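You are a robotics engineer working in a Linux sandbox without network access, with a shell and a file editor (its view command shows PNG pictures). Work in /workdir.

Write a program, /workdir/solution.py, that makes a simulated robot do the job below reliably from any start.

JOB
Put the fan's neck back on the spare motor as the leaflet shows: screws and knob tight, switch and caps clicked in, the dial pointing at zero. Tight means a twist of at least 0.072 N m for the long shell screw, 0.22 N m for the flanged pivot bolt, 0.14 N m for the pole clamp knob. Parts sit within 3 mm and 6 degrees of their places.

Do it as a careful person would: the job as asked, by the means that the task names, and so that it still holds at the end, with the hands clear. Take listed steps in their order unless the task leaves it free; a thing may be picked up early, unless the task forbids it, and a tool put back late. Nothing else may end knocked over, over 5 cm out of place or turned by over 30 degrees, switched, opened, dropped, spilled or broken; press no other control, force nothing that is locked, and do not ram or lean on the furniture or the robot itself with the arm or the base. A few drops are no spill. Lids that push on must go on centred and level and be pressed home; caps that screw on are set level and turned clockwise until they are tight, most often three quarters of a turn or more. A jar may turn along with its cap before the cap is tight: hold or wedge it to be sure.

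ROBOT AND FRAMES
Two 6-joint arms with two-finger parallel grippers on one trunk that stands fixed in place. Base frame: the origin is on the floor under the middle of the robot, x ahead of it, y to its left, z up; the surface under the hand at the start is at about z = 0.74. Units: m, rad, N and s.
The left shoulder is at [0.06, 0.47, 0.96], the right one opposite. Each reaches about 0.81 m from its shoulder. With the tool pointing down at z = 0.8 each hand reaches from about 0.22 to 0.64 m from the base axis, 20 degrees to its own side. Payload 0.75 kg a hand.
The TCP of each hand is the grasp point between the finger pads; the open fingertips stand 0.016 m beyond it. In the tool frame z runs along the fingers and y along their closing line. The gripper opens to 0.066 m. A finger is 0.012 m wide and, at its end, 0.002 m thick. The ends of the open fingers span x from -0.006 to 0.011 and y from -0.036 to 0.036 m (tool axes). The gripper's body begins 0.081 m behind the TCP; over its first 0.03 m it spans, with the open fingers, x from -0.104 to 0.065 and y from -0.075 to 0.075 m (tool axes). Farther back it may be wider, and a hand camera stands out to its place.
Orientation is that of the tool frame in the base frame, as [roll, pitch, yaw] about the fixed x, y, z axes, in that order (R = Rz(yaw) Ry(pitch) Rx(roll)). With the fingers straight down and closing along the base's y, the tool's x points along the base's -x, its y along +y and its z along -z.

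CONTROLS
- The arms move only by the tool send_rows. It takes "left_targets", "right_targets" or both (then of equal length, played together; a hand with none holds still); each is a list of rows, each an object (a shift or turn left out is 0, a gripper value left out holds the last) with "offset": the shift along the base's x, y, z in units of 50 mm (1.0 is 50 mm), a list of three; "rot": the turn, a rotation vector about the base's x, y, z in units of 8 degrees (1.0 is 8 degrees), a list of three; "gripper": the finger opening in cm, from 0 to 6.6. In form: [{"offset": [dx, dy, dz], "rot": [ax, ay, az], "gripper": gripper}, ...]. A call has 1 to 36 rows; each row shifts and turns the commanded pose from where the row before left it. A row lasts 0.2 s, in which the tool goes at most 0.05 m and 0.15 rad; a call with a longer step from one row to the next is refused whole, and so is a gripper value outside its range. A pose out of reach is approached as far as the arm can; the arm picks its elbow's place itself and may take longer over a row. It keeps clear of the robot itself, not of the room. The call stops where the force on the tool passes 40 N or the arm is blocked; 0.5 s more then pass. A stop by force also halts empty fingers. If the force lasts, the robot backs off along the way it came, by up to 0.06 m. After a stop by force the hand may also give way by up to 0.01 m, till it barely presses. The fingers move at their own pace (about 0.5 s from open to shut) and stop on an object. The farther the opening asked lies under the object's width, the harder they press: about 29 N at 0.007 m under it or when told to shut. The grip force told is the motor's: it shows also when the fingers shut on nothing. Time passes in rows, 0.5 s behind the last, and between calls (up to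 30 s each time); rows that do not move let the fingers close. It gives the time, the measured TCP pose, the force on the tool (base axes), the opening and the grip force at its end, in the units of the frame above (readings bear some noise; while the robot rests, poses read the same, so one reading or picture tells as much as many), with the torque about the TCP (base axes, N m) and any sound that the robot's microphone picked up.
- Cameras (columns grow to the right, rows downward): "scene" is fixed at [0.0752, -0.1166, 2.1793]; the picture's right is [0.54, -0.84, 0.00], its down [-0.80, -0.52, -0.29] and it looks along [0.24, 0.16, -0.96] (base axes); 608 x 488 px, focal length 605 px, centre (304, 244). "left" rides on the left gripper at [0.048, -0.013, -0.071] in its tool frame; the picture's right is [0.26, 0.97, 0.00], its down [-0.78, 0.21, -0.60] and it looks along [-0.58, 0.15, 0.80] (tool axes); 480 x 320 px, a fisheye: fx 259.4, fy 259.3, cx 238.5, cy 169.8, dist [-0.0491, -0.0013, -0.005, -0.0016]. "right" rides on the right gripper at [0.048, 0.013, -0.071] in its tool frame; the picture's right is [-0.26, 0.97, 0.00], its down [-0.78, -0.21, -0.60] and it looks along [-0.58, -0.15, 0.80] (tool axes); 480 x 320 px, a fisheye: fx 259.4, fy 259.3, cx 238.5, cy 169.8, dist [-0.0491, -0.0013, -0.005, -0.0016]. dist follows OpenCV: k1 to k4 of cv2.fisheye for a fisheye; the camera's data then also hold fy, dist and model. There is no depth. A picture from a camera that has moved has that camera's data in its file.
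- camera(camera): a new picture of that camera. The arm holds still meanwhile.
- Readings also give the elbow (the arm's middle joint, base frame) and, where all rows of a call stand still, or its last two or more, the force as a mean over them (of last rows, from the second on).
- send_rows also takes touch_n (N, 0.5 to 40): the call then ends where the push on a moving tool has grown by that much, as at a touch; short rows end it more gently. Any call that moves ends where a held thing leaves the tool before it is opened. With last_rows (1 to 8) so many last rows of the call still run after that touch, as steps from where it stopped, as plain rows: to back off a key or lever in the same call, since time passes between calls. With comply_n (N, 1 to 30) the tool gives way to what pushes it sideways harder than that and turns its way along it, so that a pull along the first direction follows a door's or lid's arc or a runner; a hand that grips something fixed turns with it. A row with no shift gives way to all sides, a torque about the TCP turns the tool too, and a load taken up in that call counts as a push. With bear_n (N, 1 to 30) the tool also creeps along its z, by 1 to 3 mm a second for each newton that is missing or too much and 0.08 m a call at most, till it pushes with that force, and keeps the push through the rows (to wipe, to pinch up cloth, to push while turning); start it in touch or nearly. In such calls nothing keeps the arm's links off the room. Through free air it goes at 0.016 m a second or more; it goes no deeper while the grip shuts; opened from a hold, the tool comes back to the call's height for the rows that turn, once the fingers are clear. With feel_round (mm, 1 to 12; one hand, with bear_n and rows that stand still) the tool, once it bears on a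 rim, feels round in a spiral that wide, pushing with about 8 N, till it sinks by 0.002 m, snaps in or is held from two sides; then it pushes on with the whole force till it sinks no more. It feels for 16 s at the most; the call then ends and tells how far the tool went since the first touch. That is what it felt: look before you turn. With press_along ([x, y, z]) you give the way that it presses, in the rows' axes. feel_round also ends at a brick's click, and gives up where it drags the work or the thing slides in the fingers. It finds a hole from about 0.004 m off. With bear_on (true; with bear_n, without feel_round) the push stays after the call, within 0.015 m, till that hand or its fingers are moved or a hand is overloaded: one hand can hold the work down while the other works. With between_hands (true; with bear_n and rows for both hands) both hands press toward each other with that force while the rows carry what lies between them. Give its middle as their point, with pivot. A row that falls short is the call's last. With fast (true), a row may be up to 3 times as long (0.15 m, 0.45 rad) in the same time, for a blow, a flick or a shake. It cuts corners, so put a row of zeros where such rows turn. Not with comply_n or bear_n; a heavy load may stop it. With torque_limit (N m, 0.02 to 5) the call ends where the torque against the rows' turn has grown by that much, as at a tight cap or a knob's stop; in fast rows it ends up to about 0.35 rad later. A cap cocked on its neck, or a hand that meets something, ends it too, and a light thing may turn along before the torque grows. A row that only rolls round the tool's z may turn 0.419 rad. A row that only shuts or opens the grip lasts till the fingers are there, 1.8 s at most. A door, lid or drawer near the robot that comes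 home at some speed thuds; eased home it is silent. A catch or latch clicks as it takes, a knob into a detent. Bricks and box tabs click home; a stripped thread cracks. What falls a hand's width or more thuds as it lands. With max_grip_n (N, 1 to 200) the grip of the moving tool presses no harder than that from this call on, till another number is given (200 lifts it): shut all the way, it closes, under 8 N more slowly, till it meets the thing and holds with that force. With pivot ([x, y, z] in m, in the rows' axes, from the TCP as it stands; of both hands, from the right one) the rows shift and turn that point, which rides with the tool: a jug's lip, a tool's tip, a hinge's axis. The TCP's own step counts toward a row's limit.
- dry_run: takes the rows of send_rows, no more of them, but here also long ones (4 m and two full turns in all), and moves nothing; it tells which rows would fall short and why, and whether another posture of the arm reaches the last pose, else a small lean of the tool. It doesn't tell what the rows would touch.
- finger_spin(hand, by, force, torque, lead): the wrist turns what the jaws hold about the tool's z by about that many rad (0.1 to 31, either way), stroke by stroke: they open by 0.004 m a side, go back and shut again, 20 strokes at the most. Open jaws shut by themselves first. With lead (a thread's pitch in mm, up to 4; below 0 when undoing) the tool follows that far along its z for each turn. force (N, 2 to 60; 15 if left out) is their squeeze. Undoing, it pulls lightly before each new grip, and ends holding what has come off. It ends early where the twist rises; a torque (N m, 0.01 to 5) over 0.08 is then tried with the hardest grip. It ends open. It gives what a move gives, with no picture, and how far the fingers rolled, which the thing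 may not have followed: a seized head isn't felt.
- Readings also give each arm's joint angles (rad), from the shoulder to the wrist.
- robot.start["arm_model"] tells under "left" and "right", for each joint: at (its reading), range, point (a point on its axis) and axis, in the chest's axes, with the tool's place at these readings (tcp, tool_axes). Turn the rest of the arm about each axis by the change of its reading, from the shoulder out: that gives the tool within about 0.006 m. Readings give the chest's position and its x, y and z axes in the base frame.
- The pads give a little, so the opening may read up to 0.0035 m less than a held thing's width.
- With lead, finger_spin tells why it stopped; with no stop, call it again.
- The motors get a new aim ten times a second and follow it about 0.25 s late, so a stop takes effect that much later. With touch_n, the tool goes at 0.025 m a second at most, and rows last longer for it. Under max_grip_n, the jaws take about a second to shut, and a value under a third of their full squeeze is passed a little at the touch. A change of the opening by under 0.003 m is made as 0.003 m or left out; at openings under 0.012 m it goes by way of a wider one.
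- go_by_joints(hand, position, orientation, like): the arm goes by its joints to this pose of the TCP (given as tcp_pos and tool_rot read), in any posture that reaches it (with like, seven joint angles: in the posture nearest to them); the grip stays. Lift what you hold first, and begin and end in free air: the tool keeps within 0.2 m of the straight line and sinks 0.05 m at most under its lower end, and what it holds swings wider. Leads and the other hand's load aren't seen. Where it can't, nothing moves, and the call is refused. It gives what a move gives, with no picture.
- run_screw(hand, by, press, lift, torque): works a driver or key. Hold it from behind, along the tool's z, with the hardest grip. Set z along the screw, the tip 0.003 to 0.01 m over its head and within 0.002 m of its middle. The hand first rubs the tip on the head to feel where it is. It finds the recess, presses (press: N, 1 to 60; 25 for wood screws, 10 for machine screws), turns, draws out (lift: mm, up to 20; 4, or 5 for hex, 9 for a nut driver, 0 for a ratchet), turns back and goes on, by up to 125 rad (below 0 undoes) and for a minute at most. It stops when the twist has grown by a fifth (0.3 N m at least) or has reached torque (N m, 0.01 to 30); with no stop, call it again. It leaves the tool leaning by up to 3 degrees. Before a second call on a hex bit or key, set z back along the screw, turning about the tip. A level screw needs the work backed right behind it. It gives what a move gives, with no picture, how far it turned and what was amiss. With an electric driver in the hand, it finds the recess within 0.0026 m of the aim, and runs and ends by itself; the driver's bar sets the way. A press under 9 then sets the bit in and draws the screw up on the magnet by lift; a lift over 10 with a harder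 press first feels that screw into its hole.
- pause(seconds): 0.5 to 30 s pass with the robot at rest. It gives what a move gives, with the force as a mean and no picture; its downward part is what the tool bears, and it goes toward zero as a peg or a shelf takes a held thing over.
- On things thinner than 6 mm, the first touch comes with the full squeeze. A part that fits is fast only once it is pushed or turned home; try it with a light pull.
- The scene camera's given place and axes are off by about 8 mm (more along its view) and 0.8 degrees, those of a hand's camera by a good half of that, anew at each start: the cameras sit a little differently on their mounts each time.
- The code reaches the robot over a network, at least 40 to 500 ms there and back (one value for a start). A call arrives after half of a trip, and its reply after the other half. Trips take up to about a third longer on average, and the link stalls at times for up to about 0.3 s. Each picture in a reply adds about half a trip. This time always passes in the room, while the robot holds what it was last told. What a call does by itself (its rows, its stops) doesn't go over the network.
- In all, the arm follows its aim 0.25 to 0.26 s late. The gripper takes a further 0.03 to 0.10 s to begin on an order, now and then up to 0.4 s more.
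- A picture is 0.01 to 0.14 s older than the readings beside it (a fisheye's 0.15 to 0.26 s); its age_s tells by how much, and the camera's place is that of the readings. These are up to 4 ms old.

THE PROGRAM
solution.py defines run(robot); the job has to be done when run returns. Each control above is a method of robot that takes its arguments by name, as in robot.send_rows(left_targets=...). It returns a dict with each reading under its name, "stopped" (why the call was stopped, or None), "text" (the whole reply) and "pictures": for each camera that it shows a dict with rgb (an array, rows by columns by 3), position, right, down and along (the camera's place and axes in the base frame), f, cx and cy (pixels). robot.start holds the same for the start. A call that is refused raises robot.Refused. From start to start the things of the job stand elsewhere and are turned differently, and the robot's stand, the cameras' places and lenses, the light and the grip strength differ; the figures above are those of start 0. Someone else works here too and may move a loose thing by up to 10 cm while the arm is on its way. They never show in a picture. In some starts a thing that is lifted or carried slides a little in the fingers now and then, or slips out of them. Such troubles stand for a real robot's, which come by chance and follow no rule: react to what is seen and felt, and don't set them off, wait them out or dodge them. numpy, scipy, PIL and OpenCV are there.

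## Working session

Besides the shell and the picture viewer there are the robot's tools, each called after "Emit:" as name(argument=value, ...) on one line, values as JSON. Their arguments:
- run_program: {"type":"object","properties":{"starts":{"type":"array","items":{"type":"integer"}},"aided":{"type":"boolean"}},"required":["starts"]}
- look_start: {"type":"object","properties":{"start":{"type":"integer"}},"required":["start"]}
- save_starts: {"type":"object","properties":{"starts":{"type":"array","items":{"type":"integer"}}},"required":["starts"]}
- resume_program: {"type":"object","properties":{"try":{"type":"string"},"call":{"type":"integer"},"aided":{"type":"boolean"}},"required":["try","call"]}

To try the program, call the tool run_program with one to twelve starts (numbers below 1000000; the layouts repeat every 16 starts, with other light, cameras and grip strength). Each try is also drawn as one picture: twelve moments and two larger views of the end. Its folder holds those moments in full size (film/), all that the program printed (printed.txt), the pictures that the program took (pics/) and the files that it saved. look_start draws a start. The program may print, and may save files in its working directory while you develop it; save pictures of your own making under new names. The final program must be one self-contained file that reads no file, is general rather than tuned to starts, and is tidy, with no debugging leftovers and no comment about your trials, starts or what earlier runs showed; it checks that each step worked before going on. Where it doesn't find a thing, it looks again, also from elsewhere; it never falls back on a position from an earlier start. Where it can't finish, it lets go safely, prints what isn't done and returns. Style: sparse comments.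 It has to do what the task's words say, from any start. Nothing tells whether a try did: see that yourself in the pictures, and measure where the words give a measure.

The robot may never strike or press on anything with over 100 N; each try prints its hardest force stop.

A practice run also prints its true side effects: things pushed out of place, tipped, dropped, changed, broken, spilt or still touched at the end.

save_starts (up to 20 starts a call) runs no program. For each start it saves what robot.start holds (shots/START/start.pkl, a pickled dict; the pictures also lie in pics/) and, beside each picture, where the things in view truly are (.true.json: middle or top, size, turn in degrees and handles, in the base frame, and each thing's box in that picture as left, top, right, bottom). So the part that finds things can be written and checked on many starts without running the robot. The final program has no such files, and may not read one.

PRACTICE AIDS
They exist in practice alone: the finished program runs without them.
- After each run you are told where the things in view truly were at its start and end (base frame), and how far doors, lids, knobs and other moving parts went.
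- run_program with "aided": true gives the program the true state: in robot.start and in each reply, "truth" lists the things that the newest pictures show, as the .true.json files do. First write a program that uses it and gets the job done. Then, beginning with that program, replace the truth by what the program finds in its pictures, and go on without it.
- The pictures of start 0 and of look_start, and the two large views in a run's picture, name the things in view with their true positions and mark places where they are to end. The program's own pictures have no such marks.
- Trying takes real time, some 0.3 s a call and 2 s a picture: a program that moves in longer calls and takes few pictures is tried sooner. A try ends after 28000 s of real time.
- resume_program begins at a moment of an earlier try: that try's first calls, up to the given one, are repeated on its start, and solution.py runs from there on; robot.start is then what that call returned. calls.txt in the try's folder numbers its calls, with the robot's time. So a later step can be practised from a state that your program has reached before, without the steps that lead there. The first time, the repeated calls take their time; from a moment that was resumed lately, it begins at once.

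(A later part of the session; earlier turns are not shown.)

```bash
cd /workdir; cat src/c_vision.py src/d_arm.py
```

```text
# ---------------------------------------------------------------- pictures

GAMMA = 2.2
BINS = 8
DRAWS = np.random.default_rng(0).standard_normal((1500, 6))
DRAWS[0] = 0


def frame_of(data):
    U, _, V = np.linalg.svd(np.array([data["right"], data["down"], data["along"]]).T)
    return pose(data["position"], U @ V)


class Picture:
    """A fisheye picture. T is the camera's pose; blockers are shapes that ride with it."""

    def __init__(self, data):
        self.rgb = np.ascontiguousarray(data["rgb"])
        self.f, self.c, self.k = np.array([data["f"], data["fy"]]), np.array([data["cx"], data["cy"]]), data["dist"]
        self.T = frame_of(data)
        self.light = cv2.GaussianBlur(cv2.LUT(self.rgb, (np.arange(256, dtype="f4") / 255) ** GAMMA), (0, 0), 0.6)
        self.size = np.array(self.rgb.shape[1::-1])
        self.blockers, self.maps = [], {}

    def stretch(self, theta):
        u, k = np.minimum(theta, 1.35) ** 2, self.k
        return 1 + u * (k[0] + u * (k[1] + u * (k[2] + u * k[3])))

    def project(self, X):
        r = np.hypot(X[..., 0], X[..., 1]) + 1e-12
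        theta = np.arctan2(r, X[..., 2])
        return X[..., :2] * (theta * self.stretch(theta) / r)[..., None] * self.f + self.c

    def rays(self, uv):
        m = (np.asarray(uv, float) - self.c) / self.f
        theta = r = np.linalg.norm(m, axis=-1, keepdims=True) + 1e-12
        for _ in range(10):
            theta = r / self.stretch(theta)
        return np.concatenate([m / r * np.sin(theta), np.cos(theta)], -1)

    def inside(self, uv, margin=3):
        return ((uv > margin) & (uv < self.size - 1 - margin)).all(-1) & (((uv - self.c) ** 2).sum(-1) < self.f[0] ** 2)

    def flow(self, X):
        """How the pixels of points move with a twist given in the camera's frame."""
        G = np.stack([self.project(X + e * 1e-6) - self.project(X - e * 1e-6) for e in np.eye(3)], -1) / 2e-6
        return np.concatenate([G, np.cross(X[:, None], G)], -1)

    def edge_map(self, blur):
        """Edge strength, 0 to 255, for each direction of the gradient."""
        if 0 not in self.maps:
            image = cv2.GaussianBlur(self.rgb.astype("f4"), (0, 0), 0.7)
            gx, gy = cv2.Scharr(image, -1, 1, 0, scale=1 / 32), cv2.Scharr(image, -1, 0, 1, scale=1 / 32)
            ones = np.ones((1, 3), "f4")
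            power, phase = cv2.cartToPolar(cv2.transform(gx * gx - gy * gy, ones), cv2.transform(2 * gx * gy, ones))
            strength = power / (power + 20 + 0.7 * cv2.blur(power, (7, 7)))
            turns = np.arange(BINS, dtype="f4") * np.float32(2 * np.pi / BINS)
            self.maps[0] = np.array([(255 * strength * np.maximum(0, np.cos(phase - a)) ** 2).astype("u1") for a in turns])
        if blur not in self.maps:
            disc = cv2.getStructuringElement(cv2.MORPH_ELLIPSE, (2 * blur + 1,) * 2)
            self.maps[blur] = np.array([cv2.GaussianBlur(cv2.dilate(m, disc), (0, 0), 0.8 * blur) for m in self.maps[0]])
        return self.maps[blur]

    def support(self, uv, normals, blur):
        """Edge strength under pixels (..., n, 2) whose edges have the given normals (n, 2)."""
        bins = np.round(np.arctan2(normals[..., 1], normals[..., 0]) * BINS / np.pi).astype(np.int32) % BINS
        u, v = (np.clip(uv[..., i] + 0.5, 0, self.size[i] - 1).astype(np.int32) for i in (0, 1))
        return self.edge_map(blur).take((bins * self.size[1] + v) * self.size[0] + u)

    def match(self, uv, normals, reach):
        """The offset of the likeliest edge along each normal, and how clear it is."""
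        offsets = np.arange(-reach - 1, reach + 1.01, 0.5)
        along = normals[:, None, ::-1] * [1, -1]
        line_ = uv[:, None] + offsets[:, None] * normals[:, None]
        a, b, c = (cv2.remap(self.light, (line_ + s * along).astype("f4"), None, cv2.INTER_CUBIC, borderMode=cv2.BORDER_REPLICATE)
                   for s in (-1, 0, 1))
        mean = (a + b + c) / 3
        change = mean[:, 2:] - mean[:, :-2]
        across, aside = np.linalg.norm(change, axis=-1), np.linalg.norm(c - a, axis=-1)[:, 2:-2] / 2
        shown = np.linalg.norm(change * (np.maximum(mean[:, 1:-1], 0) + 0.003) ** (1 / GAMMA - 1), axis=-1)[:, 1:-1] * 255 / GAMMA
        before, here, after = across[:, :-2], across[:, 1:-1], across[:, 2:]
        merit = ((here > before) & (here >= after) & (here > 2 * aside) & (shown > 3)) * np.sqrt(shown)
        best = np.arange(len(uv)), (merit * np.exp(-0.85 * (offsets[2:-2] / reach) ** 2)).argmax(1)
        bend = np.minimum(before[best] - 2 * here[best] + after[best], -1e-7)
        clear = (merit[best] > 0) * shown[best] / (shown[best] + 10)
        return np.where(clear > 0, offsets[2:-2][best[1]] + 0.25 * (before[best] - after[best]) / bend, 0), clear

    def hidden(self, X, others):
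        """Which points (camera frame) lie behind one of the others, given as (shape, pose in the room)."""
        depth, rays, out = np.linalg.norm(X, axis=1), unit(X), np.zeros(len(X), bool)
        for shape, C in self.blockers + [(s, inv(self.T) @ T) for s, T in others]:
            middle = apply(C, shape.middle)
            nearest = np.clip(rays @ middle, 0, depth)[:, None] * rays
            ids = np.flatnonzero(~out & (((nearest - middle) ** 2).sum(1) < shape.radius ** 2))
            if len(ids):
                out[ids] = shape.hit(inv(C)[:3, 3], rays[ids] @ C[:3, :3]) < depth[ids] - 0.5 * MM
        return out

    def visible(self, shape, T, others, apart=2.0):
        """Edge samples of a shape at pose T that this picture can show, some pixels apart."""
        C = inv(self.T) @ T
        eye = inv(C)[:3, 3]
        edges = shape.edges(eye)
        X = apply(C, edges[:, :3])
        uv = self.project(X)
        length = np.linalg.norm(self.project(X + edges[:, 3:] @ C[:3, :3].T * MM) - uv, axis=1)
        ids = np.flatnonzero((np.diff(np.floor(np.cumsum(np.r_[0, np.minimum(length / apart, 1)]))) > 0) & self.inside(uv))
        ids = ids[~self.hidden(X[ids], others)]
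        if len(ids):
            ids = ids[shape.hit(eye, unit(edges[ids, :3] - eye)) > np.linalg.norm(X[ids], axis=1) - 0.1 * MM]
        return edges[ids]

    def trace(self, edges, T):
        """Pixels and normals of edge samples, and the pixels' flow with a twist in the shape's own frame."""
        C = inv(self.T) @ T
        X = apply(C, edges[:, :3])
        uv = self.project(X)
        tangents = unit(self.project(X + edges[:, 3:] @ C[:3, :3].T * 1e-5) - uv)
        return uv, tangents[:, ::-1] * [1, -1], self.flow(X) @ adjoint(C)


class Fit:
    """Lays a shape on the edges in pictures, starting from pose T with covariance cov in the shape's frame."""

    def __init__(self, shape, T, cov, pictures, others, blurs=(1,), reaches=(3, 2, 1.5)):
        self.T, self.information, self.score, self.count = T, np.zeros((6, 6)), 0.0, 0
        values, vectors = np.linalg.eigh(cov)
        root = vectors * np.sqrt(np.maximum(values, 0))
        views = self.views(shape, pictures, others)
        for stage, blur in enumerate(blurs if views else ()):
            self.search(views, root * 0.45 ** stage, blur, 0.004 * (stage == 0))
        if views and max(np.abs(p.trace(e[:1], T)[0] - p.trace(e[:1], self.T)[0]).max() for p, e in views) > 3:
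            views = self.views(shape, pictures, others)
        for reach in reaches if views else ():
            self.descend(views, reach, T, cov)

    def views(self, shape, pictures, others):
        found = [(p, p.visible(shape, self.T, others)) for p in pictures]
        return [(p, edges) for p, edges in found if len(edges) > 5]

    def search(self, views, root, blur, penalty):
        twists = (DRAWS @ root.T).astype("f4")
        every = 1 + sum(len(edges) for _, edges in views) // 300
        total, count = 0, 0
        for picture, edges in views:
            uv, normals, flow = picture.trace(edges[::every], self.T)
            tried = (twists @ flow.reshape(-1, 6).T.astype("f4")).reshape(len(twists), -1, 2) + uv.astype("f4")
            total, count = total + picture.support(tried, normals, blur).sum(1), count + len(uv)
        self.T = self.T @ exp(twists[np.argmax(total / (255 * count) - penalty * (DRAWS ** 2).sum(1))].astype(float))

    def descend(self, views, reach, start, cov):
        rows = []
        for picture, edges in views:
            uv, normals, flow = picture.trace(edges, self.T)
            rows.append(np.c_[np.einsum("ni,nij->nj", normals, flow), np.stack(picture.match(uv, normals, reach), 1)])
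        rows = np.vstack(rows)
        J, offset, clear = rows[:, :6], rows[:, 6], rows[:, 7]
        back, step = log(inv(self.T) @ start), np.zeros(6)
        for _ in range(4):
            weight = clear / (1 + ((offset - J @ step) / (0.3 * reach)) ** 2)
            self.information = J.T @ (J * weight[:, None])
            step = back + np.linalg.solve(np.eye(6) + cov @ self.information, cov @ J.T @ (weight * (offset - J @ back)))
        self.T, self.count = self.T @ exp(step), len(rows)
        self.score = float(np.mean(clear * (np.abs(offset - J @ step) < 0.8)))


# ---------------------------------------------------------------- an arm

DOWN = turn(EY, 180)
PAD = np.array([3.0, 0, 13.0]) * MM
WIDEST = 66 * MM
REACH = 0.6
# A joint hangs by SAG, trails its aim by PLAY in the way it last moved, and gives by 1 / STIFFNESS under a torque.
SAG = np.array([0, 19.0, 8.0, 0, 1.0, 0]) * 1e-3
PLAY = np.array([2.5, 15.0, 6.0, 3.0, 3.5, 3.0]) * 1e-3
TICK = 1.6e-3
STIFFNESS = np.array([200.0, 430, 430, 100, 100, 50])
# Doubt about the arm's base, its joints' zeros and the camera's mount.
DOUBT = np.r_[np.array([20, 20, 7]) * MM, np.array([0.4, 0.4, 2, 0.6, 0.6, 0.6, 2.5, 2.5, 2.5]) * DEG, [3.5 * MM] * 3, [0.45 * DEG] * 3]
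FINGERS = {side: finger_shape(side) for side in (1, -1)}
FAT_FINGERS = {side: finger_shape(side, 0.9) for side in (1, -1)}


class Trouble(Exception):
    """A step went otherwise than planned."""


def spun(axis, angles):
    """Rotations about one coordinate axis, as a stack of poses."""
    i, j = (axis + 1) % 3, (axis + 2) % 3
    T = np.zeros(np.shape(angles) + (4, 4)) + np.eye(4)
    T[..., i, i] = T[..., j, j] = np.cos(angles)
    T[..., j, i] = np.sin(angles)
    T[..., i, j] = -T[..., j, i]
    return T


def small_log(T):
    w = [T[..., 2, 1] - T[..., 1, 2], T[..., 0, 2] - T[..., 2, 0], T[..., 1, 0] - T[..., 0, 1]]
    return np.concatenate([T[..., :3, 3], np.stack(w, -1) / 2], -1)


def lifted(T, height):
    return pose(EZ * height) @ T


def between(A, B, share):
    return pose(A[:3, 3] + share * (B[:3, 3] - A[:3, 3]), rot(share * rotvec(B[:3, :3] @ A[:3, :3].T)) @ A[:3, :3])


class Arm:
    """Kinematics, calibration and motion. Poses are true ones; joint values are as the motors read them."""

    def __init__(self, robot, side):
        self.robot, self.side = robot, side
        model, chest = robot.start["arm_model"][side], np.array(robot.start["chest position"])
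        self.shoulder, elbow, wrist = np.array(model["point"])[[1, 3, 5]] + chest
        tool = pose(model["tcp"] + chest, np.array(model["tool_axes"]).T)
        self.links = norm(elbow - self.shoulder), norm(wrist - elbow), norm(tool[:3, 3] - wrist)
        self.errors, self.doubt, self.sightings = np.zeros(18), np.diag(DOUBT ** 2), []
        real = [0, 1, 3, 4, 5, 6]
        q = self.nominal_joints(tool)
        self.signs = np.sign((self.jacobian(q)[3:].T * np.array(model["axis"])[real]).sum(1))
        self.zeros = q - self.signs * np.array(model["at"])[real]
        self.limits = np.sort(self.zeros + self.signs * np.array(model["range"])[real].T, 0) + [[0.05], [-0.05]]
        self.read(robot.start)
        self.mount = inv(self.nominal(self.q)) @ frame_of(robot.start["pictures"][side])
        self.aim, self.way, self.lag = self.q, np.zeros(6), -SAG
        self.held, self.grasp = None, None

    # kinematics

    def chain(self, q):
        """Frames at the elbow, the wrist and the tool."""
        upper, fore, hand = (pose(EX * length) for length in self.links)
        elbow = pose(self.shoulder) @ spun(2, q[..., 0]) @ spun(1, q[..., 1]) @ upper
        wrist = elbow @ spun(1, q[..., 2]) @ fore
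        return elbow, wrist, wrist @ spun(0, q[..., 3]) @ spun(1, q[..., 4]) @ spun(0, q[..., 5]) @ (hand @ spun(1, np.pi / 2))

    def nominal(self, q):
        return self.chain(q)[2]

    def nominal_joints(self, T):
        upper, fore, hand = self.links
        v = T[..., :3, 3] - hand * T[..., :3, 2] - self.shoulder
        waist = np.arctan2(v[..., 1], v[..., 0])
        elbow = np.arccos(np.clip(((v * v).sum(-1) - upper ** 2 - fore ** 2) / (2 * upper * fore), -1, 1))
        shoulder = -np.arctan2(v[..., 2], np.hypot(v[..., 0], v[..., 1])) - np.arctan2(fore * np.sin(elbow), upper + fore * np.cos(elbow))
        M = spun(1, -shoulder - elbow) @ spun(2, -waist) @ T @ spun(1, -np.pi / 2)
        wrist = np.arctan2(M[..., 1, 0], -M[..., 2, 0]), np.arccos(np.clip(M[..., 0, 0], -1, 1)), np.arctan2(M[..., 0, 1], M[..., 0, 2])
        return np.stack([waist, shoulder, elbow, *wrist], -1)

    def base(self, errors):
        return pose(self.shoulder) @ exp(errors[:6]) @ pose(-self.shoulder)

    def true(self, q, errors=None):
        errors = self.errors if errors is None else errors
        return self.base(errors) @ self.nominal(q + errors[6:12])

    def joints(self, T):
        return self.nominal_joints(inv(self.base(self.errors)) @ T) - self.errors[6:12]

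    def stretch(self, q):
        upper, fore, _ = self.links
        return np.sqrt(upper ** 2 + fore ** 2 + 2 * upper * fore * np.cos(q[..., 2]))

    def allows(self, q):
        within = ((q > self.limits[0]) & (q < self.limits[1])).all(-1)
        return within & (self.stretch(q) < REACH) & (self.stretch(q) > 0.17) & (q[..., 4] > 0.2) & (np.abs(q[..., [0, 3]]) < 1.9).all(-1)

    def jacobian(self, q, point=(0, 0, 0)):
        """How a point of the tool moves and turns with each joint, in the room's axes."""
        T = self.true(q + np.vstack([np.zeros(6), np.eye(6) * 1e-6])) @ pose(point)
        return adjoint(pose(R=T[0, :3, :3])) @ small_log(inv(T[0]) @ T[1:]).T / 1e-6

    @property
    def tool(self):
        return self.true(self.q)

    # calibration

    def eye(self, q, errors=None):
        """The camera's pose in the room, or without joint values in the tool's frame."""
        errors = self.errors if errors is None else errors
        mount = self.mount @ exp(errors[12:])
        return mount if q is None else self.true(q, errors) @ mount

    def eye_jacobian(self, q):
        back = np.linalg.inv(self.eye(q))
        return np.stack([small_log(back @ self.eye(q, self.errors + e)) for e in np.eye(18) * 1e-6], -1) / 1e-6

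    def sight(self, picture, shape, T, others, carried=False, **search):
        """Learns where the camera truly is from a shape whose pose T is known, in the room or on the tool."""
        q = None if carried else picture.q
        A = adjoint(inv(T) @ picture.T)
        J = self.eye_jacobian(q)
        fit = Fit(shape, T, A @ (2 * J @ self.doubt @ J.T + spread(0.4, 0.12)) @ A.T, [picture], others, **search)
        if fit.count > 60 and fit.score > 0.27:
            information = 0.3 * A.T @ fit.information @ A
            information = np.linalg.solve(np.eye(6) + information @ spread(0.15, 0.05), information)
            self.sightings.append((q, self.eye(q) @ inv(picture.T) @ T @ inv(fit.T) @ picture.T, information))
            self.calibrate()
            self.place(picture)
        return fit

    def calibrate(self):
        groups = [[s for s in self.sightings if (s[0] is None) == carried] for carried in (False, True)]
        for _ in range(3):
            H, b = np.diag(DOUBT ** -2), -self.errors / DOUBT ** 2
            for group in filter(None, groups):
                q, seen, information = zip(*group)
                q = None if q[0] is None else np.array(q)
                miss = small_log(np.linalg.inv(self.eye(q)) @ np.array(seen))
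                J = np.broadcast_to(self.eye_jacobian(q), (len(miss), 6, 18))
                chi = np.einsum("ni,nij,nj->n", miss, information, miss)
                weighted = J.transpose(0, 2, 1) @ (np.array(information) / np.sqrt(1 + chi / 8)[:, None, None])
                H, b = H + (weighted @ J).sum(0), b + (weighted @ miss[..., None]).sum(0)[:, 0]
            self.doubt = np.linalg.inv(H)
            self.errors = self.errors + self.doubt @ b

    def place(self, picture):
        picture.T = self.eye(picture.q)
        back = inv(self.eye(None))
        picture.blockers = [(FAT_FINGERS[s], back @ pose(EY * s * picture.width / 2)) for s in (1, -1)]

    def picture(self):
        picture = Picture(self.robot.camera(camera=self.side)["pictures"][self.side])
        picture.q, picture.width, picture.arm = self.q, self.width, self
        self.place(picture)
        return picture

    def sight_fingers(self, picture):
        solids = [Hull(s.corners / MM + [0, side * picture.width / MM / 2, 0], i == 0)
                  for side in (1, -1) for i, s in enumerate(FINGERS[side].solids)]
        picture.blockers = []
        fit = self.sight(picture, Shape(solids), self.true(picture.q), [], carried=True, blurs=(6, 3, 1, 1), reaches=(5, 3, 2, 1.5))
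        self.place(picture)
        return fit

    # motion

    def read(self, reply):
        self.q = self.zeros + self.signs * np.delete(reply[self.side + "_joint angles"], 2)
        self.width = reply[self.side + "_width"]
        self.force, self.torque = np.array(reply[self.side + "_contact_force"]), np.array(reply[self.side + "_ft_torque"])
        self.told = reply.get("text", "")

    def jump(self, q):
        """Goes by the joints, after which the aim is known exactly, whereas rows let it drift."""
        T = self.nominal(q)
        angles = np.arctan2(T[2, 1], T[2, 2]), -np.arcsin(T[2, 0]), np.arctan2(T[1, 0], T[0, 0])
        like = np.insert((q - self.zeros) * self.signs, 2, 0)
        self.moved(q, self.robot.go_by_joints(hand=self.side, position=T[:3, 3].tolist(), orientation=np.array(angles).tolist(),
                                              like=like.tolist()))

    def moved(self, aim, reply):
        self.read(reply)
        self.aim = aim
        if reply["stopped"]:
            self.aim, self.way = self.q, np.zeros(6)
            raise Trouble(f"the {self.side} arm was stopped")

    def play(self, aims, opening=None):
        """Sends joint aims as rows."""
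        for first in range(0, len(aims), 36):
            part = np.array(aims[first:first + 36])
            T = self.nominal(np.vstack([self.aim, part]))
            rows = [{"offset": ((B[:3, 3] - A[:3, 3]) / 0.05).round(9).tolist(),
                     "rot": (rotvec(B[:3, :3] @ A[:3, :3].T) / (8 * DEG)).round(9).tolist()} for A, B in zip(T, T[1:])]
            if opening is not None:
                rows[0]["gripper"] = float(np.clip(opening * 100, 0, 6.6))
            self.moved(part[-1], self.robot.send_rows(**{self.side + "_targets": rows}))

    def follow(self, path, opening=None, rest=0, free=True):
        """Moves the joints along a path. In free air, what they fall short by is made up for in later moves."""
        aims, start = [], self.q
        for before, q in zip([start, *path], path):
            self.way = np.clip(self.way + (q - before) / 0.0005, -1, 1)
            aims.append(q + self.lag + PLAY * self.way)
        self.play(aims + aims[-1:] * rest, opening)
        if free:
            short = (path[-1] - self.q) * (np.abs(self.q - start) > 0.006)
            self.lag = np.clip(self.lag + 0.2 * short, -SAG - PLAY, -SAG + PLAY)

    def nudge(self, step, relax=False):
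        """A small step of some joints; one that sticks gets a further tick each time. Relaxed, the others don't creep."""
        way = np.sign(step)
        change = way * np.maximum(way * (self.q + step + self.lag + 0.85 * PLAY * way - self.aim), TICK)
        if relax:
            change = np.where(way, change, self.q + self.lag - self.aim)
        self.way = np.where(way, way, self.way * (not relax))
        try:
            self.jump(self.aim + change)
        except self.robot.Refused as e:
            note("refused", e)
            self.play([self.aim + change])

    def grip(self, opening):
        self.play([self.aim], opening)

    def paced(self, a, b):
        """A straight way in joint space, cut into rows."""
        shares = np.linspace(0, 1, 41)
        T = self.nominal(a + shares[:, None] * (b - a))
        steps = small_log(np.linalg.inv(T[:-1]) @ T[1:])
        time = np.r_[0, np.cumsum(np.maximum(np.linalg.norm(steps[:, :3], axis=1) / 0.032, np.linalg.norm(steps[:, 3:], axis=1) / 0.1))]
        return list(a + np.interp(np.linspace(0, time[-1], int(time[-1]) + 2)[1:], time, shares)[:, None] * (b - a))

    def glide(self, T, pace=6 * MM, **how):
        """Moves the tool in a straight line."""
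        start = self.tool
        way = log(inv(start) @ T)
        n = 1 + int(max(norm(way[:3]) / pace, norm(way[3:]) / 0.08))
        path = self.joints(np.array([between(start, T, (i + 1) / n) for i in range(n)]))
        if (self.stretch(path) > REACH + 4 * MM).any() or np.abs(np.diff([self.q, *path], axis=0)).max() > 1:
            raise Trouble("that lies out of reach")
        self.follow(list(path), **how)

    def settle(self, T, point=PAD, within=0.45 * MM, tries=9):
        """Sets the wrist so that the shoulder alone, in going down, takes a point of the tool to its place in T."""
        for left in range(tries, -1, -1):
            miss = apply(T, point) - apply(self.tool, point)
            twist = rotvec(T[:3, :3] @ self.tool[:3, :3].T)[2]
            J, joints = self.jacobian(self.q, point)[[0, 1, 2, 5]], [1, 3, 4, 5]
            step, A = np.zeros(6), J[:, joints]
            step[joints] = np.linalg.solve(A.T @ A + 0.01 ** 2 * np.eye(4), A.T @ np.r_[miss, twist])
            off = np.abs(step) * np.r_[0, 0, 0, np.linalg.norm(J[:2, 3:5], axis=0), 0.045]
            if off.max() < within or not left:
                return off.max()
            step *= off >= within
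            if 0 < abs(step[3]) < 0.005:
                step[0], step[3] = step[3] * (J[:2, 3] @ J[:2, 0]) / (J[:2, 0] @ J[:2, 0]), 0
            self.nudge(step, relax=True)

    def height(self, T, point=PAD):
        return (apply(self.tool, point) - apply(T, point))[2]

    def bears(self):
        return self.force[2] > 8

    def dip(self, T, point=PAD):
        """Lowers the tool by the shoulder till it bears or is down at T; tells how far above T it is then."""
        for _ in range(14):
            left = self.height(T, point)
            if left < 0.6 * MM or self.bears():
                break
            self.nudge(np.eye(6)[1] * min(left, 3 * MM) / -self.jacobian(self.q, point)[2, 1])
            note("sink", self, T, point)
        return self.height(T, point)
```

```bash
cd /workdir; cat src/e_parts.py src/f_room.py src/g_hands.py src/j_job.py
```

```text
# ---------------------------------------------------------------- the parts

ROUND = 24


def pinch(z, width, x=0.0, across=(0,), dislike=0.0):
    """Places where the pads can close on a part: frame (closing along its y), width, and a cost."""
    return [(shift(x, 0, z) @ turn(EZ, a), width * MM, dislike) for a in across]


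class Part:
    """A part's kind, and T, where it is believed to be. It looks the same after 1 / fold of a turn about its z."""

    def __init__(self, name, shape, fold, pinches, rests=(0,), stays=1, tilts=None):
        self.name, self.shape, self.fold = name, shape, fold
        self.T, self.fitted = None, False
        self.turns = spun(2, np.arange(fold) * 2 * np.pi / fold)
        points = np.vstack([shape.edges(eye)[:, :3] for eye in (EX, EY)])
        self.points = points[np.unique((points / (0.13 * shape.radius)).round(), axis=0, return_index=True)[1]]
        self.rests = [turn(EY, r) if np.isscalar(r) else r for r in rests]
        self.rests = [lifted(R, -apply(R, points)[:, 2].min()) for R in self.rests]
        self.stays = self.rests[:stays]
        tilts = np.arange(-180, 180, 7.5) if tilts is None else tilts
        grips = [(F @ turn(EZ, flip) @ turn(EY, tilt) @ DOWN @ pose(-PAD), width, dislike)
                 for F, width, dislike in pinches for flip in ((0, 180) if fold % 2 else (0,)) for tilt in tilts]
        self.grips, self.widths, self.dislikes = map(np.array, zip(*grips))

    def doubt(self, T, mm, degrees):
        """Covariance in the part's frame, from deviations about its middle in the axes that T is given in."""
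        A = adjoint(inv(T) @ pose(apply(T, self.shape.middle)))
        A[5] *= self.fold != ROUND
        return A @ spread(mm, degrees) @ A.T


def make_parts():
    around = np.arange(0, 180, 30)
    screws = [Part(f"{side} shell screw", screw_shape(), ROUND, pinch(42.5, 8.2), (87,)) for side in ("left", "right")]
    return dict(
        ring=Part("tilt ring", ring_shape(), ROUND, pinch(5, 37.4) + pinch(7, 37.4, dislike=0.3), (0, 180)),
        lower=Part("lower shell", lower_shape(), 1, pinch(28, 38.6, -59)),
        switch=Part("switch", switch_shape(), 4, pinch(18, 27.5), (0, 90), 2),
        terminal=Part("terminal block", terminal_shape(), 2, pinch(16, 13.4) + pinch(16, 31.4, across=(90,))),
        capacitor=Part("capacitor", capacitor_shape(), 2, pinch(21, 13.6) + pinch(21, 31.7, across=(90,))),
        sleeve=Part("pole sleeve", sleeve_shape(), ROUND, pinch(0, 31.8), (90,)),
        upper=Part("upper shell", upper_shape(), 1, pinch(25, 14.4, -79.5, (90,))),
        screw1=screws[0],
        screw2=screws[1],
        washer=Part("washer", washer_shape(), ROUND, pinch(3.6, 27.4) + pinch(5, 27.4, dislike=0.3), (0, 180)),
        bolt=Part("pivot bolt", bolt_shape(), ROUND, pinch(25, 20.8), (71, 180)),
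        bush=Part("cord bush", bush_shape(), ROUND, pinch(13, 15.8), (0, 90, 180)),
        cap=Part("pivot cap", cap_shape(), ROUND, pinch(8, 34.6), (0, 180)),
        knob=Part("clamp knob", knob_shape(), 8, pinch(22, 29.6, across=(22.5,)), (52, 90, 0, 180), 2),
        dial=Part("dial", dial_shape(), 1, pinch(18, 6.4) + pinch(8, 34, across=around, dislike=0.3)),
    )


class Seat:
    """Where a part goes on its base part. It first meets something `entry` millimetres higher, with its point `lead`."""

    def __init__(self, base, T, entry, lead=(0, 0, 0), drop=0.0, push=0.0, thread=0.0, torque=0.0):
        self.base, self.T, self.push, self.torque = base, T, push, torque
        self.entry, self.lead, self.drop, self.thread = entry * MM, np.array(lead) * MM, drop * MM, thread * MM


# In the leaflet's order.
SEATS = dict(
    ring=Seat(None, shift(0, 0, 57.7), 21.5),
    lower=Seat(None, shift(-71.7, 0, 46), 13, (71.7, 0, 20.5)),
    switch=Seat("lower", shift(0, 0, 9.7), 5, push=28),
    terminal=Seat("lower", shift(26.5, 0, 9.7) @ turn(EZ, 90), 5),
    capacitor=Seat("lower", shift(-26.5, 0, 9.7) @ turn(EZ, 90), 5),
    sleeve=Seat("lower", shift(-77, 0, 29.6) @ turn(EY, 90), 16, drop=5),
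    upper=Seat("lower", shift(0, 0, 30), 13),
    screw1=Seat("upper", shift(0, 34.8, -10.8), 40.3, thread=14, torque=0.072),
    screw2=Seat("upper", shift(0, -34.8, -10.8), 40.3, thread=14, torque=0.072),
    washer=Seat(None, shift(0, 0, 75.2), 4),
    bolt=Seat(None, shift(0, 0, 55.5), 23.7, thread=20, torque=0.22),
    bush=Seat("upper", shift(31, 0, 30.1), 6.3, push=28),
    cap=Seat(None, shift(0, 0, 75.2), 10, push=28),
    knob=Seat("upper", shift(-79.5, 0, 20), 11, thread=9, torque=0.14),
    dial=Seat("upper", shift(0, 0, 30.5) @ turn(EZ, 90), 6.5, push=28),
)


# ---------------------------------------------------------------- finding a way

def hand_points():
    """Points on a shut hand: place, the way it goes as the jaws open, and the room that it needs."""
    rows = []
    for side, z in itertools.product((1, -1), (15.6, 12, 8, 3, -3, -10, -19, -30, -41)):
        s = (15.6 - z) / 56.6
        for x, y in itertools.product(np.linspace(-3.4 - 5.6 * s, 8.6 + 11.4 * s, 3), (5 * s, 2 + 21 * s)):
            rows.append((x, side * y, z, side, 0.6 + 4 * s))
    rows += [(x, side * y, -55, side, 6) for side in (1, -1) for x in (-12, 9, 30) for y in (4, 25)]
    rows += [(x, y, -81, 0, 10) for x in np.linspace(-104, 65, 8) for y in np.linspace(-75, 75, 7) if abs(x) < 45 or abs(y) < 30]
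    rows += [(x, y, -63, 0, 8) for x in (38, 65) for y in (-30, 0, 30)]
    rows += [(x, y, z, 0, 25) for x in (-110, -65, -20, 25) for y in (-25, 25) for z in (-125, -170)]
    return np.array(rows) * [MM, MM, MM, 0.5, MM]


HAND = hand_points()
FAR = 40 * MM


def keep_out_shape():
    """The screwdriver in its block and the leaflet, beside the cradle."""
    leaflet = [(x + dx, y, z) for x, y in ((66, 590), (142, 166)) for dx, z in ((0, 0), (60, 268), (200, 0))]
    return Shape([tube(19, 105, 212, place=shift(9, -362), drawn=False), tube(4, 70, 105, place=shift(10, -357), drawn=False),
                  Hull(leaflet, False)])


class Room:
    """What stands where, and which moves keep clear of it."""

    def __init__(self, robot):
        self.robot = robot
        self.arms = [Arm(robot, "left"), Arm(robot, "right")]
        shapes = bench_shape(), stands_shape(), keep_out_shape()
        self.bench = Part("cradle", Shape(sum((s.solids for s in shapes), []), sum((s.marks for s in shapes), [])), 1, pinch(0, 0), tilts=[0])
        self.parts = make_parts()

    def things(self, *but):
        but += tuple(arm.held for arm in self.arms)
        return [(p.shape, p.T) for p in (self.bench, *self.parts.values()) if p.T is not None and p not in but]

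    def distance(self, points, things, limit=FAR):
        """From points to the nearest of the things, up to a limit."""
        flat = points.reshape(-1, 3)
        out = np.full(len(flat), limit)
        for shape, T in things:
            ids = np.flatnonzero(((flat - apply(T, shape.middle)) ** 2).sum(1) < (shape.radius + limit) ** 2)
            local = apply(inv(T), flat[ids])
            for solid in shape.solids if len(ids) else ():
                near = ((local > solid.corners.min(0) - limit) & (local < solid.corners.max(0) + limit)).all(1)
                if near.any():
                    out[ids[near]] = np.minimum(out[ids[near]], solid.distance(local[near]))
        return out.reshape(points.shape[:-1])

    def clearance(self, arm, q, opening, things, load=None, enough=10 * MM):
        """The least room to spare around the hand, the forearm and a load, for a stack of joint values."""
        elbow, wrist, tool = (arm.base(arm.errors) @ T for T in arm.chain(q + arm.errors[6:12]))
        local = HAND[:, :3] + HAND[:, 3:4] * EY * (np.zeros(len(q)) + opening)[:, None, None]
        needs = HAND[:, 4]
        if load is not None:
            local, needs = np.concatenate([local, np.tile(load, (len(q), 1, 1))], 1), np.r_[needs, np.zeros(len(load))]
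        points = local @ tool[:, :3, :3].transpose(0, 2, 1) + tool[:, None, :3, 3]
        forearm = wrist[:, None, :3, 3] + np.linspace(0, 0.6, 5)[:, None] * (elbow - wrist)[:, None, :3, 3]
        points, needs = np.concatenate([points, forearm], 1), np.r_[needs, [55 * MM] * 5]
        spare = np.minimum((points[..., 2] - TABLE - needs + 4 * np.maximum(points[..., 2] - TABLE - needs, 0)).min(1), enough)
        for group in (needs < 11 * MM, needs >= 11 * MM):
            gaps = self.distance(points[:, group], things, needs[group].max() + enough) - needs[group]
            spare = np.minimum(spare, gaps.min(1))
        return spare

    def effort(self, arm, tools, openings, things, level=True):
        """A cost for each tool pose; infinite where the hand can't come down to it."""
        cost = np.full(len(tools), np.inf)
        tilt, slope = np.arccos(np.clip(-tools[:, 2, 2], -1, 1)) / DEG, np.abs(tools[:, 2, 1]) / DEG * level
        ids = np.flatnonzero((tilt < 56) & (slope < 14))
        q, above = arm.joints(tools[ids]), arm.joints(lifted(tools[ids], 45 * MM))
        ok = arm.allows(q) & arm.allows(above) & (np.abs(q[:, 5]) < 2.8)
        ids, q, above = ids[ok], q[ok], above[ok]
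        if len(ids):
            spare = self.clearance(arm, q, openings[ids], things, enough=5 * MM)
            cost[ids] = ((tilt[ids] / 32) ** 2 + (slope[ids] / 6) ** 2 + 0.03 * q[:, 5] ** 2 + 0.6 * (1 - spare / (5 * MM)) ** 2
                         + 0.3 * np.exp((arm.stretch(above) - REACH) / (8 * MM)) + np.exp((0.2 - q[:, 4]) / 0.12))
            cost[ids[spare < 0]] = np.inf
        return cost

    def grip_costs(self, arm, part, poses, slack=9 * MM):
        """For each of a part's grips the least cost over equivalent poses, and the pose that has it."""
        poses = np.array(poses)
        tools = (poses[:, None] @ part.grips).reshape(-1, 4, 4)
        cost = self.effort(arm, tools, np.tile(part.widths, len(poses)) + slack, self.things(part)).reshape(len(poses), -1)
        return cost.min(0) + part.dislikes / 2, poses[cost.argmin(0)]

    def free_spots(self, part):
        """Roomy places on the table near the robot: to its left, in the middle and to its right."""
        x, y = np.meshgrid(np.arange(0.265, 0.48, 0.01), np.arange(-0.36, 0.5, 0.01))
        points = np.stack([x.ravel(), y.ravel(), np.full(x.size, TABLE + 3 * MM)], 1)
        need = part.shape.radius + 32 * MM
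        room = self.distance(points, self.things(part), need)
        merits = [5 * room - np.hypot(points[:, 0] - 0.3, points[:, 1] - side) for side in (0.22, 0.0, -0.2)]
        return [np.r_[points[merit.argmax(), :2], TABLE] for merit in merits]

    def route(self, part, seats):
        """The first leg of the cheapest way to a seat: the arm, the grip, the part's pose, and where it is set down between."""
        nodes = [part.T @ part.turns, np.array(seats)]
        legs = self.cheapest(part, nodes)
        if not legs or legs[0] > 2.2:
            for spot, rest in itertools.product(self.free_spots(part), part.stays):
                fold = part.fold if abs(rest[2, 2]) > 0.99 else 1
                for yaw in np.arange(0, 360 / fold, 45):
                    T = turn(EZ, yaw) @ rest
                    nodes.append(pose(spot - apply(T, part.shape.middle) * [1, 1, 0]) @ T @ part.turns)
            legs = self.cheapest(part, nodes)
        if not legs:
            raise Trouble(f"no way to take the {part.name}")
        _, arm, grip, start, target = legs
        return arm, grip, start, None if target == 1 else nodes[target]

    def cheapest(self, part, nodes):
        found = [[self.grip_costs(arm, part, poses, (4 if i == 1 else 9) * MM) for i, poses in enumerate(nodes)] for arm in self.arms]
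        costs = np.array([[cost for cost, _ in row] for row in found]).transpose(1, 0, 2).reshape(len(nodes), -1)
        both = costs[:, None] + costs[None]
        leg = both.min(2) + 1.0
        remaining = np.where(np.arange(len(nodes)) == 1, 0, np.inf)
        for _ in range(3):
            remaining = np.minimum(remaining, (leg + remaining).min(1))
        target = 1 + int((leg[0] + remaining)[1:].argmin())
        if not np.isfinite(leg[0, target] + remaining[target]):
            return None
        side, grip = divmod(int(both[0, target].argmin()), len(part.grips))
        return leg[0, target] + remaining[target], self.arms[side], grip, found[side][0][1][grip], target

    def travel(self, arm, goal, opening=None):
        """Brings an arm to joint values over whatever stands between, with the other arm out of the way."""
        load = None if arm.held is None else apply(arm.grasp, arm.held.points)
        width, things = max(arm.width, opening or 0), self.things()
        ends = self.clearance(arm, np.array([arm.q, goal]), width, things, load, 25 * MM)
        ways = []
        for rise in (0, 0.06, 0.12, 0.2, 0.3, 0.45, 0.6):
            stops = [arm.q, *(np.clip(q + rise * np.array([0, -1, 0, 0, 1, 0]), *arm.limits) for q in (arm.q, goal) if rise), goal]
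            path = sum((arm.paced(a, b) for a, b in zip(stops, stops[1:])), [])
            fine = np.vstack([np.linspace(a, b, 2, endpoint=False) for a, b in zip([arm.q, *path], path)])
            gone = np.r_[0, np.cumsum(np.abs(np.diff(fine, axis=0)) @ [0.5, 0.5, 0.35, 0.2, 0.2, 0.1])]
            need = np.minimum(np.minimum(ends[0] + gone / 5, ends[1] + (gone[-1] - gone) / 5), 25 * MM) - 3 * MM
            ways.append(((self.clearance(arm, fine, width, things, load, 25 * MM) - need).min(), path))
            if ways[-1][0] > 0:
                break
        spare, path = max(ways, key=lambda way: way[0])
        if spare < -12 * MM:
            raise Trouble("no clear way")
        arm.follow(path, opening, rest=1)


# ---------------------------------------------------------------- taking and setting down

class Hands(Room):
    """Looks, takes parts and sets them down."""

    def parked(self, arm):
        return arm.nominal_joints(pose([0.3, arm.shoulder[1], TABLE + 0.27]) @ DOWN)

    def go(self, arm, T, opening=None):
        for other in self.arms:
            if other is not arm and np.abs(other.q - self.parked(other))[:3].max() > 0.1:
                self.travel(other, np.r_[self.parked(other)[:5], np.clip(other.q[5], -0.5, 0.5)])
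        q = arm.joints(T)
        if not arm.allows(q):
            raise Trouble("that lies out of reach")
        self.travel(arm, q, opening)

    def look(self, arm):
        picture = arm.picture()
        fresh = len(arm.sightings) < 6
        arm.sight(picture, self.bench.shape, self.bench.T, self.things(self.bench),
                  blurs=(8, 4, 2, 1) if fresh else (1,), reaches=(5, 3, 2, 1.5) if fresh else (3, 2, 1.5))
        if arm.held is not None:
            picture.blockers.append((arm.held.shape, inv(arm.eye(None)) @ arm.grasp))
        return picture

    def refine(self, part, pictures, mm, degrees, blurs=(2, 1)):
        fit = Fit(part.shape, part.T, part.doubt(part.T, mm, degrees), pictures, self.things(part), blurs)
        note("refine", part, pictures, fit)
        if fit.count > 20 and fit.score > 0.25:
            part.T = fit.T
        return fit

    def check_grasp(self, arm, picture, mm=(0.7, 0.3, 0.7), degrees=(1.5, 2.5, 1.5)):
        """Measures how the held part sits in the fingers."""
        part, tool = arm.held, arm.true(picture.q)
        picture.blockers.pop()
        fit = Fit(part.shape, tool @ arm.grasp, part.doubt(arm.grasp, mm, degrees), [picture], self.things(), (2, 1))
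        note("grasp", part, [picture], fit, tool @ arm.grasp)
        if fit.count > 15 and fit.score > 0.25:
            arm.grasp = inv(tool) @ fit.T
        picture.blockers.append((part.shape, inv(arm.eye(None)) @ arm.grasp))
        return fit

    def hover(self, arm, T, opening, least=25 * MM):
        """The lowest pose over T from which the hand can travel."""
        load = None if arm.held is None else apply(arm.grasp, arm.held.points)
        poses = np.array([lifted(T, h) for h in least + np.arange(0, 60, 5) * MM])
        q = arm.joints(poses)
        ok = arm.allows(q)
        if not ok.any():
            raise Trouble("that lies out of reach")
        return poses[ok][self.clearance(arm, q[ok], opening, self.things(), load, 18 * MM).argmax()]

    def roomiest(self, arm, T, width, things, most=16):
        """The widest opening round a part for which the fingers have room."""
        openings = np.minimum(width + np.linspace(most, 4, 7) * MM, WIDEST)
        return openings[self.clearance(arm, np.tile(arm.joints(T), (7, 1)), openings, things, enough=2 * MM).round(4).argmax()]

    def come_down(self, arm, T, above, point=PAD, opening=None, within=0.45 * MM):
        """Stops a height over T, from where a dip takes a point of the tool to its place."""
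        q = arm.joints(T)
        before = arm.true(q + np.eye(6)[1] * above / arm.jacobian(q, point)[2, 1])
        if arm.height(before) > 12 * MM:
            arm.glide(lifted(before, 8 * MM), 12 * MM, opening=opening)
        arm.glide(before, 3 * MM, opening=opening)
        arm.settle(T, point, within)
        note("settled", arm, T, point)

    def take(self, arm, part, grip, start):
        offset, width = inv(part.T) @ start @ part.grips[grip], part.widths[grip]
        self.go(arm, self.hover(arm, part.T @ offset, WIDEST, 30 * MM), WIDEST)
        if self.refine(part, [self.look(arm)], (2, 2, 0.3), (0.3, 0.3, 3)).score < 0.22:
            raise Trouble(f"the {part.name} isn't where it was")
        T = part.T @ offset
        self.come_down(arm, T, 5 * MM, opening=self.roomiest(arm, T, width, self.things(part)), within=0.7 * MM)
        arm.dip(T)
        arm.grip(0)
        note("gripped", arm, T, PAD)
        if not -5 * MM < arm.width - width < 4 * MM:
            arm.grip(width + 12 * MM)
            arm.glide(lifted(T, 40 * MM), 15 * MM)
            raise Trouble(f"the {part.name} isn't in the fingers")
        arm.held, arm.grasp = part, inv(part.grips[grip])
        arm.grasp = pose((apply(inv(arm.tool) @ T, PAD) - PAD) * [1, 0, 1]) @ arm.grasp
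        arm.glide(self.hover(arm, T, width, 40 * MM), 10 * MM, rest=1)
        self.check_grasp(arm, self.look(arm))

    def placing(self, arm, poses):
        """Of equivalent poses for the held part, the index of the handiest."""
        tools = poses @ inv(arm.grasp)
        for rise in (0, 2, 5):
            cost = self.effort(arm, lifted(tools, rise * MM), np.full(len(tools), arm.width + 4 * MM), self.things(), level=False)
            if np.isfinite(cost).any():
                return int((cost + 0.05 * np.abs(arm.joints(tools)[:, 5] - arm.q[5])).argmin())
        raise Trouble(f"no way to set the {arm.held.name} down")

    def sink(self, arm, depth, point=PAD, pace=4 * MM):
        """Lowers the tool straight by a depth, or till it bears."""
        T = lifted(arm.tool, -depth)
        for _ in range(20):
            left = arm.height(T)
            if left < 4 * MM or arm.bears():
                break
            arm.glide(lifted(T, max(left - pace, 2 * MM)), 2 * MM, free=False)
            note("sink", arm, T, PAD)
        return arm.dip(T, point)

    def press(self, arm, force, point):
        """Bears straight down through a point of the tool, then eases off."""
        aim = arm.aim
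        for _ in range(8):
            missing = force - arm.force[2]
            if missing < 1.5:
                break
            arm.play([arm.aim - arm.jacobian(arm.q, point)[2] * min(0.8 * missing, 10) / STIFFNESS])
            note("press", arm, arm.tool, PAD)
        arm.play([aim])

    def let_go(self, arm):
        part, T = arm.held, arm.tool
        arm.grip(self.roomiest(arm, T, arm.width + 2 * MM, self.things(), 10))
        part.T, arm.held = T @ arm.grasp, None
        arm.glide(self.hover(arm, T, WIDEST, 30 * MM), 8 * MM)
        arm.grip(WIDEST)

    def set_down(self, arm, poses):
        part, goal = arm.held, poses[self.placing(arm, poses)]
        T = goal @ inv(arm.grasp)
        self.go(arm, self.hover(arm, T, arm.width))
        self.come_down(arm, T, 4 * MM, within=3 * MM)
        arm.dip(lifted(T, -0.5 * MM))
        self.let_go(arm)
        part.T = pose((part.T[:3, 3] - goal[:3, 3]) * [1, 1, 0]) @ goal
        self.refine(part, [self.look(arm)], (2, 2, 0.1), (0.1, 0.1, 4))


# ---------------------------------------------------------------- the job

PECKS = [np.zeros(3)] * 2 + [turn(EZ, a)[:3, 0] * r * MM for r, step in ((1.2, 90), (2.2, 60)) for a in range(0, 360, step)]


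class Job(Hands):
    def survey(self):
        for arm in self.arms:
            arm.jump(self.parked(arm))
        self.pictures = []
        for arm, side in zip(self.arms, (1, -1)):
            for (x, y, z), yaw, lean in (((0.36, 0.16, 0.27), -20, 30), ((0.40, 0.30, 0.22), -80, 10), ((0.33, 0.03, 0.17), 35, 15),
                                         ((0.42, 0.10, 0.25), -140, 25), ((0.30, 0.20, 0.15), -35, 0)):
                self.go(arm, pose([x, side * y, TABLE + z]) @ turn(EZ, side * yaw) @ turn(EY, lean) @ DOWN, WIDEST)
                picture = self.look(arm)
                if len(self.pictures) % 5 < 2:
                    note("fingers", arm.sight_fingers(picture).score)
                self.pictures.append(picture)
            note("calibrated", len(arm.sightings), arm.errors * 1000)

    def insert(self, arm, key):
        part, seat = arm.held, SEATS[key]
        base = self.parts.get(seat.base, self.bench)
        rise = seat.drop + seat.thread
        spin = part.turns[self.placing(arm, lifted(base.T @ seat.T, rise) @ part.turns)]
        self.go(arm, self.hover(arm, base.T @ seat.T @ spin @ inv(arm.grasp), arm.width, seat.entry + 18 * MM))
        for aside in PECKS:
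            picture = self.look(arm)
            self.check_grasp(arm, picture)
            if seat.base:
                self.refine(base, [picture], (0.4, 0.4, 0.2), 0.3, (1,))
            T, lead = pose(aside) @ base.T @ seat.T @ spin @ inv(arm.grasp), apply(arm.grasp, seat.lead)
            self.come_down(arm, lifted(T, seat.entry), 3.5 * MM, lead)
            note("picture", arm)
            arm.dip(lifted(T, seat.entry - 2.5 * MM), lead)
            self.sink(arm, arm.height(T, lead) - (seat.drop or -1.5 * MM), lead)
            note("inserted", arm, T, lead)
            note("picture", arm)
            if arm.height(T, lead) < seat.entry - 3 * MM or seat.push:
                break
            arm.glide(lifted(T, seat.entry + 5 * MM))
        if seat.push:
            self.press(arm, seat.push, lead)
            note("inserted", arm, T, lead)
        if seat.thread:
            return
        self.let_go(arm)
        part.T = base.T @ seat.T @ spin
        self.refine(part, [self.look(arm)], 1, 1.5)

    def fit_part(self, key):
        part, seat = self.parts[key], SEATS[key]
        base = self.parts.get(seat.base, self.bench)
        for _ in range(4):
            arm, grip, start, stop = self.route(part, lifted(base.T @ seat.T, seat.drop + seat.thread) @ part.turns)
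            note("route", key, arm.side, stop is None, angle((start @ part.grips[grip])[:3, 2], -EZ))
            self.take(arm, part, grip, start)
            if stop is None:
                return self.insert(arm, key)
            self.set_down(arm, stop)
```

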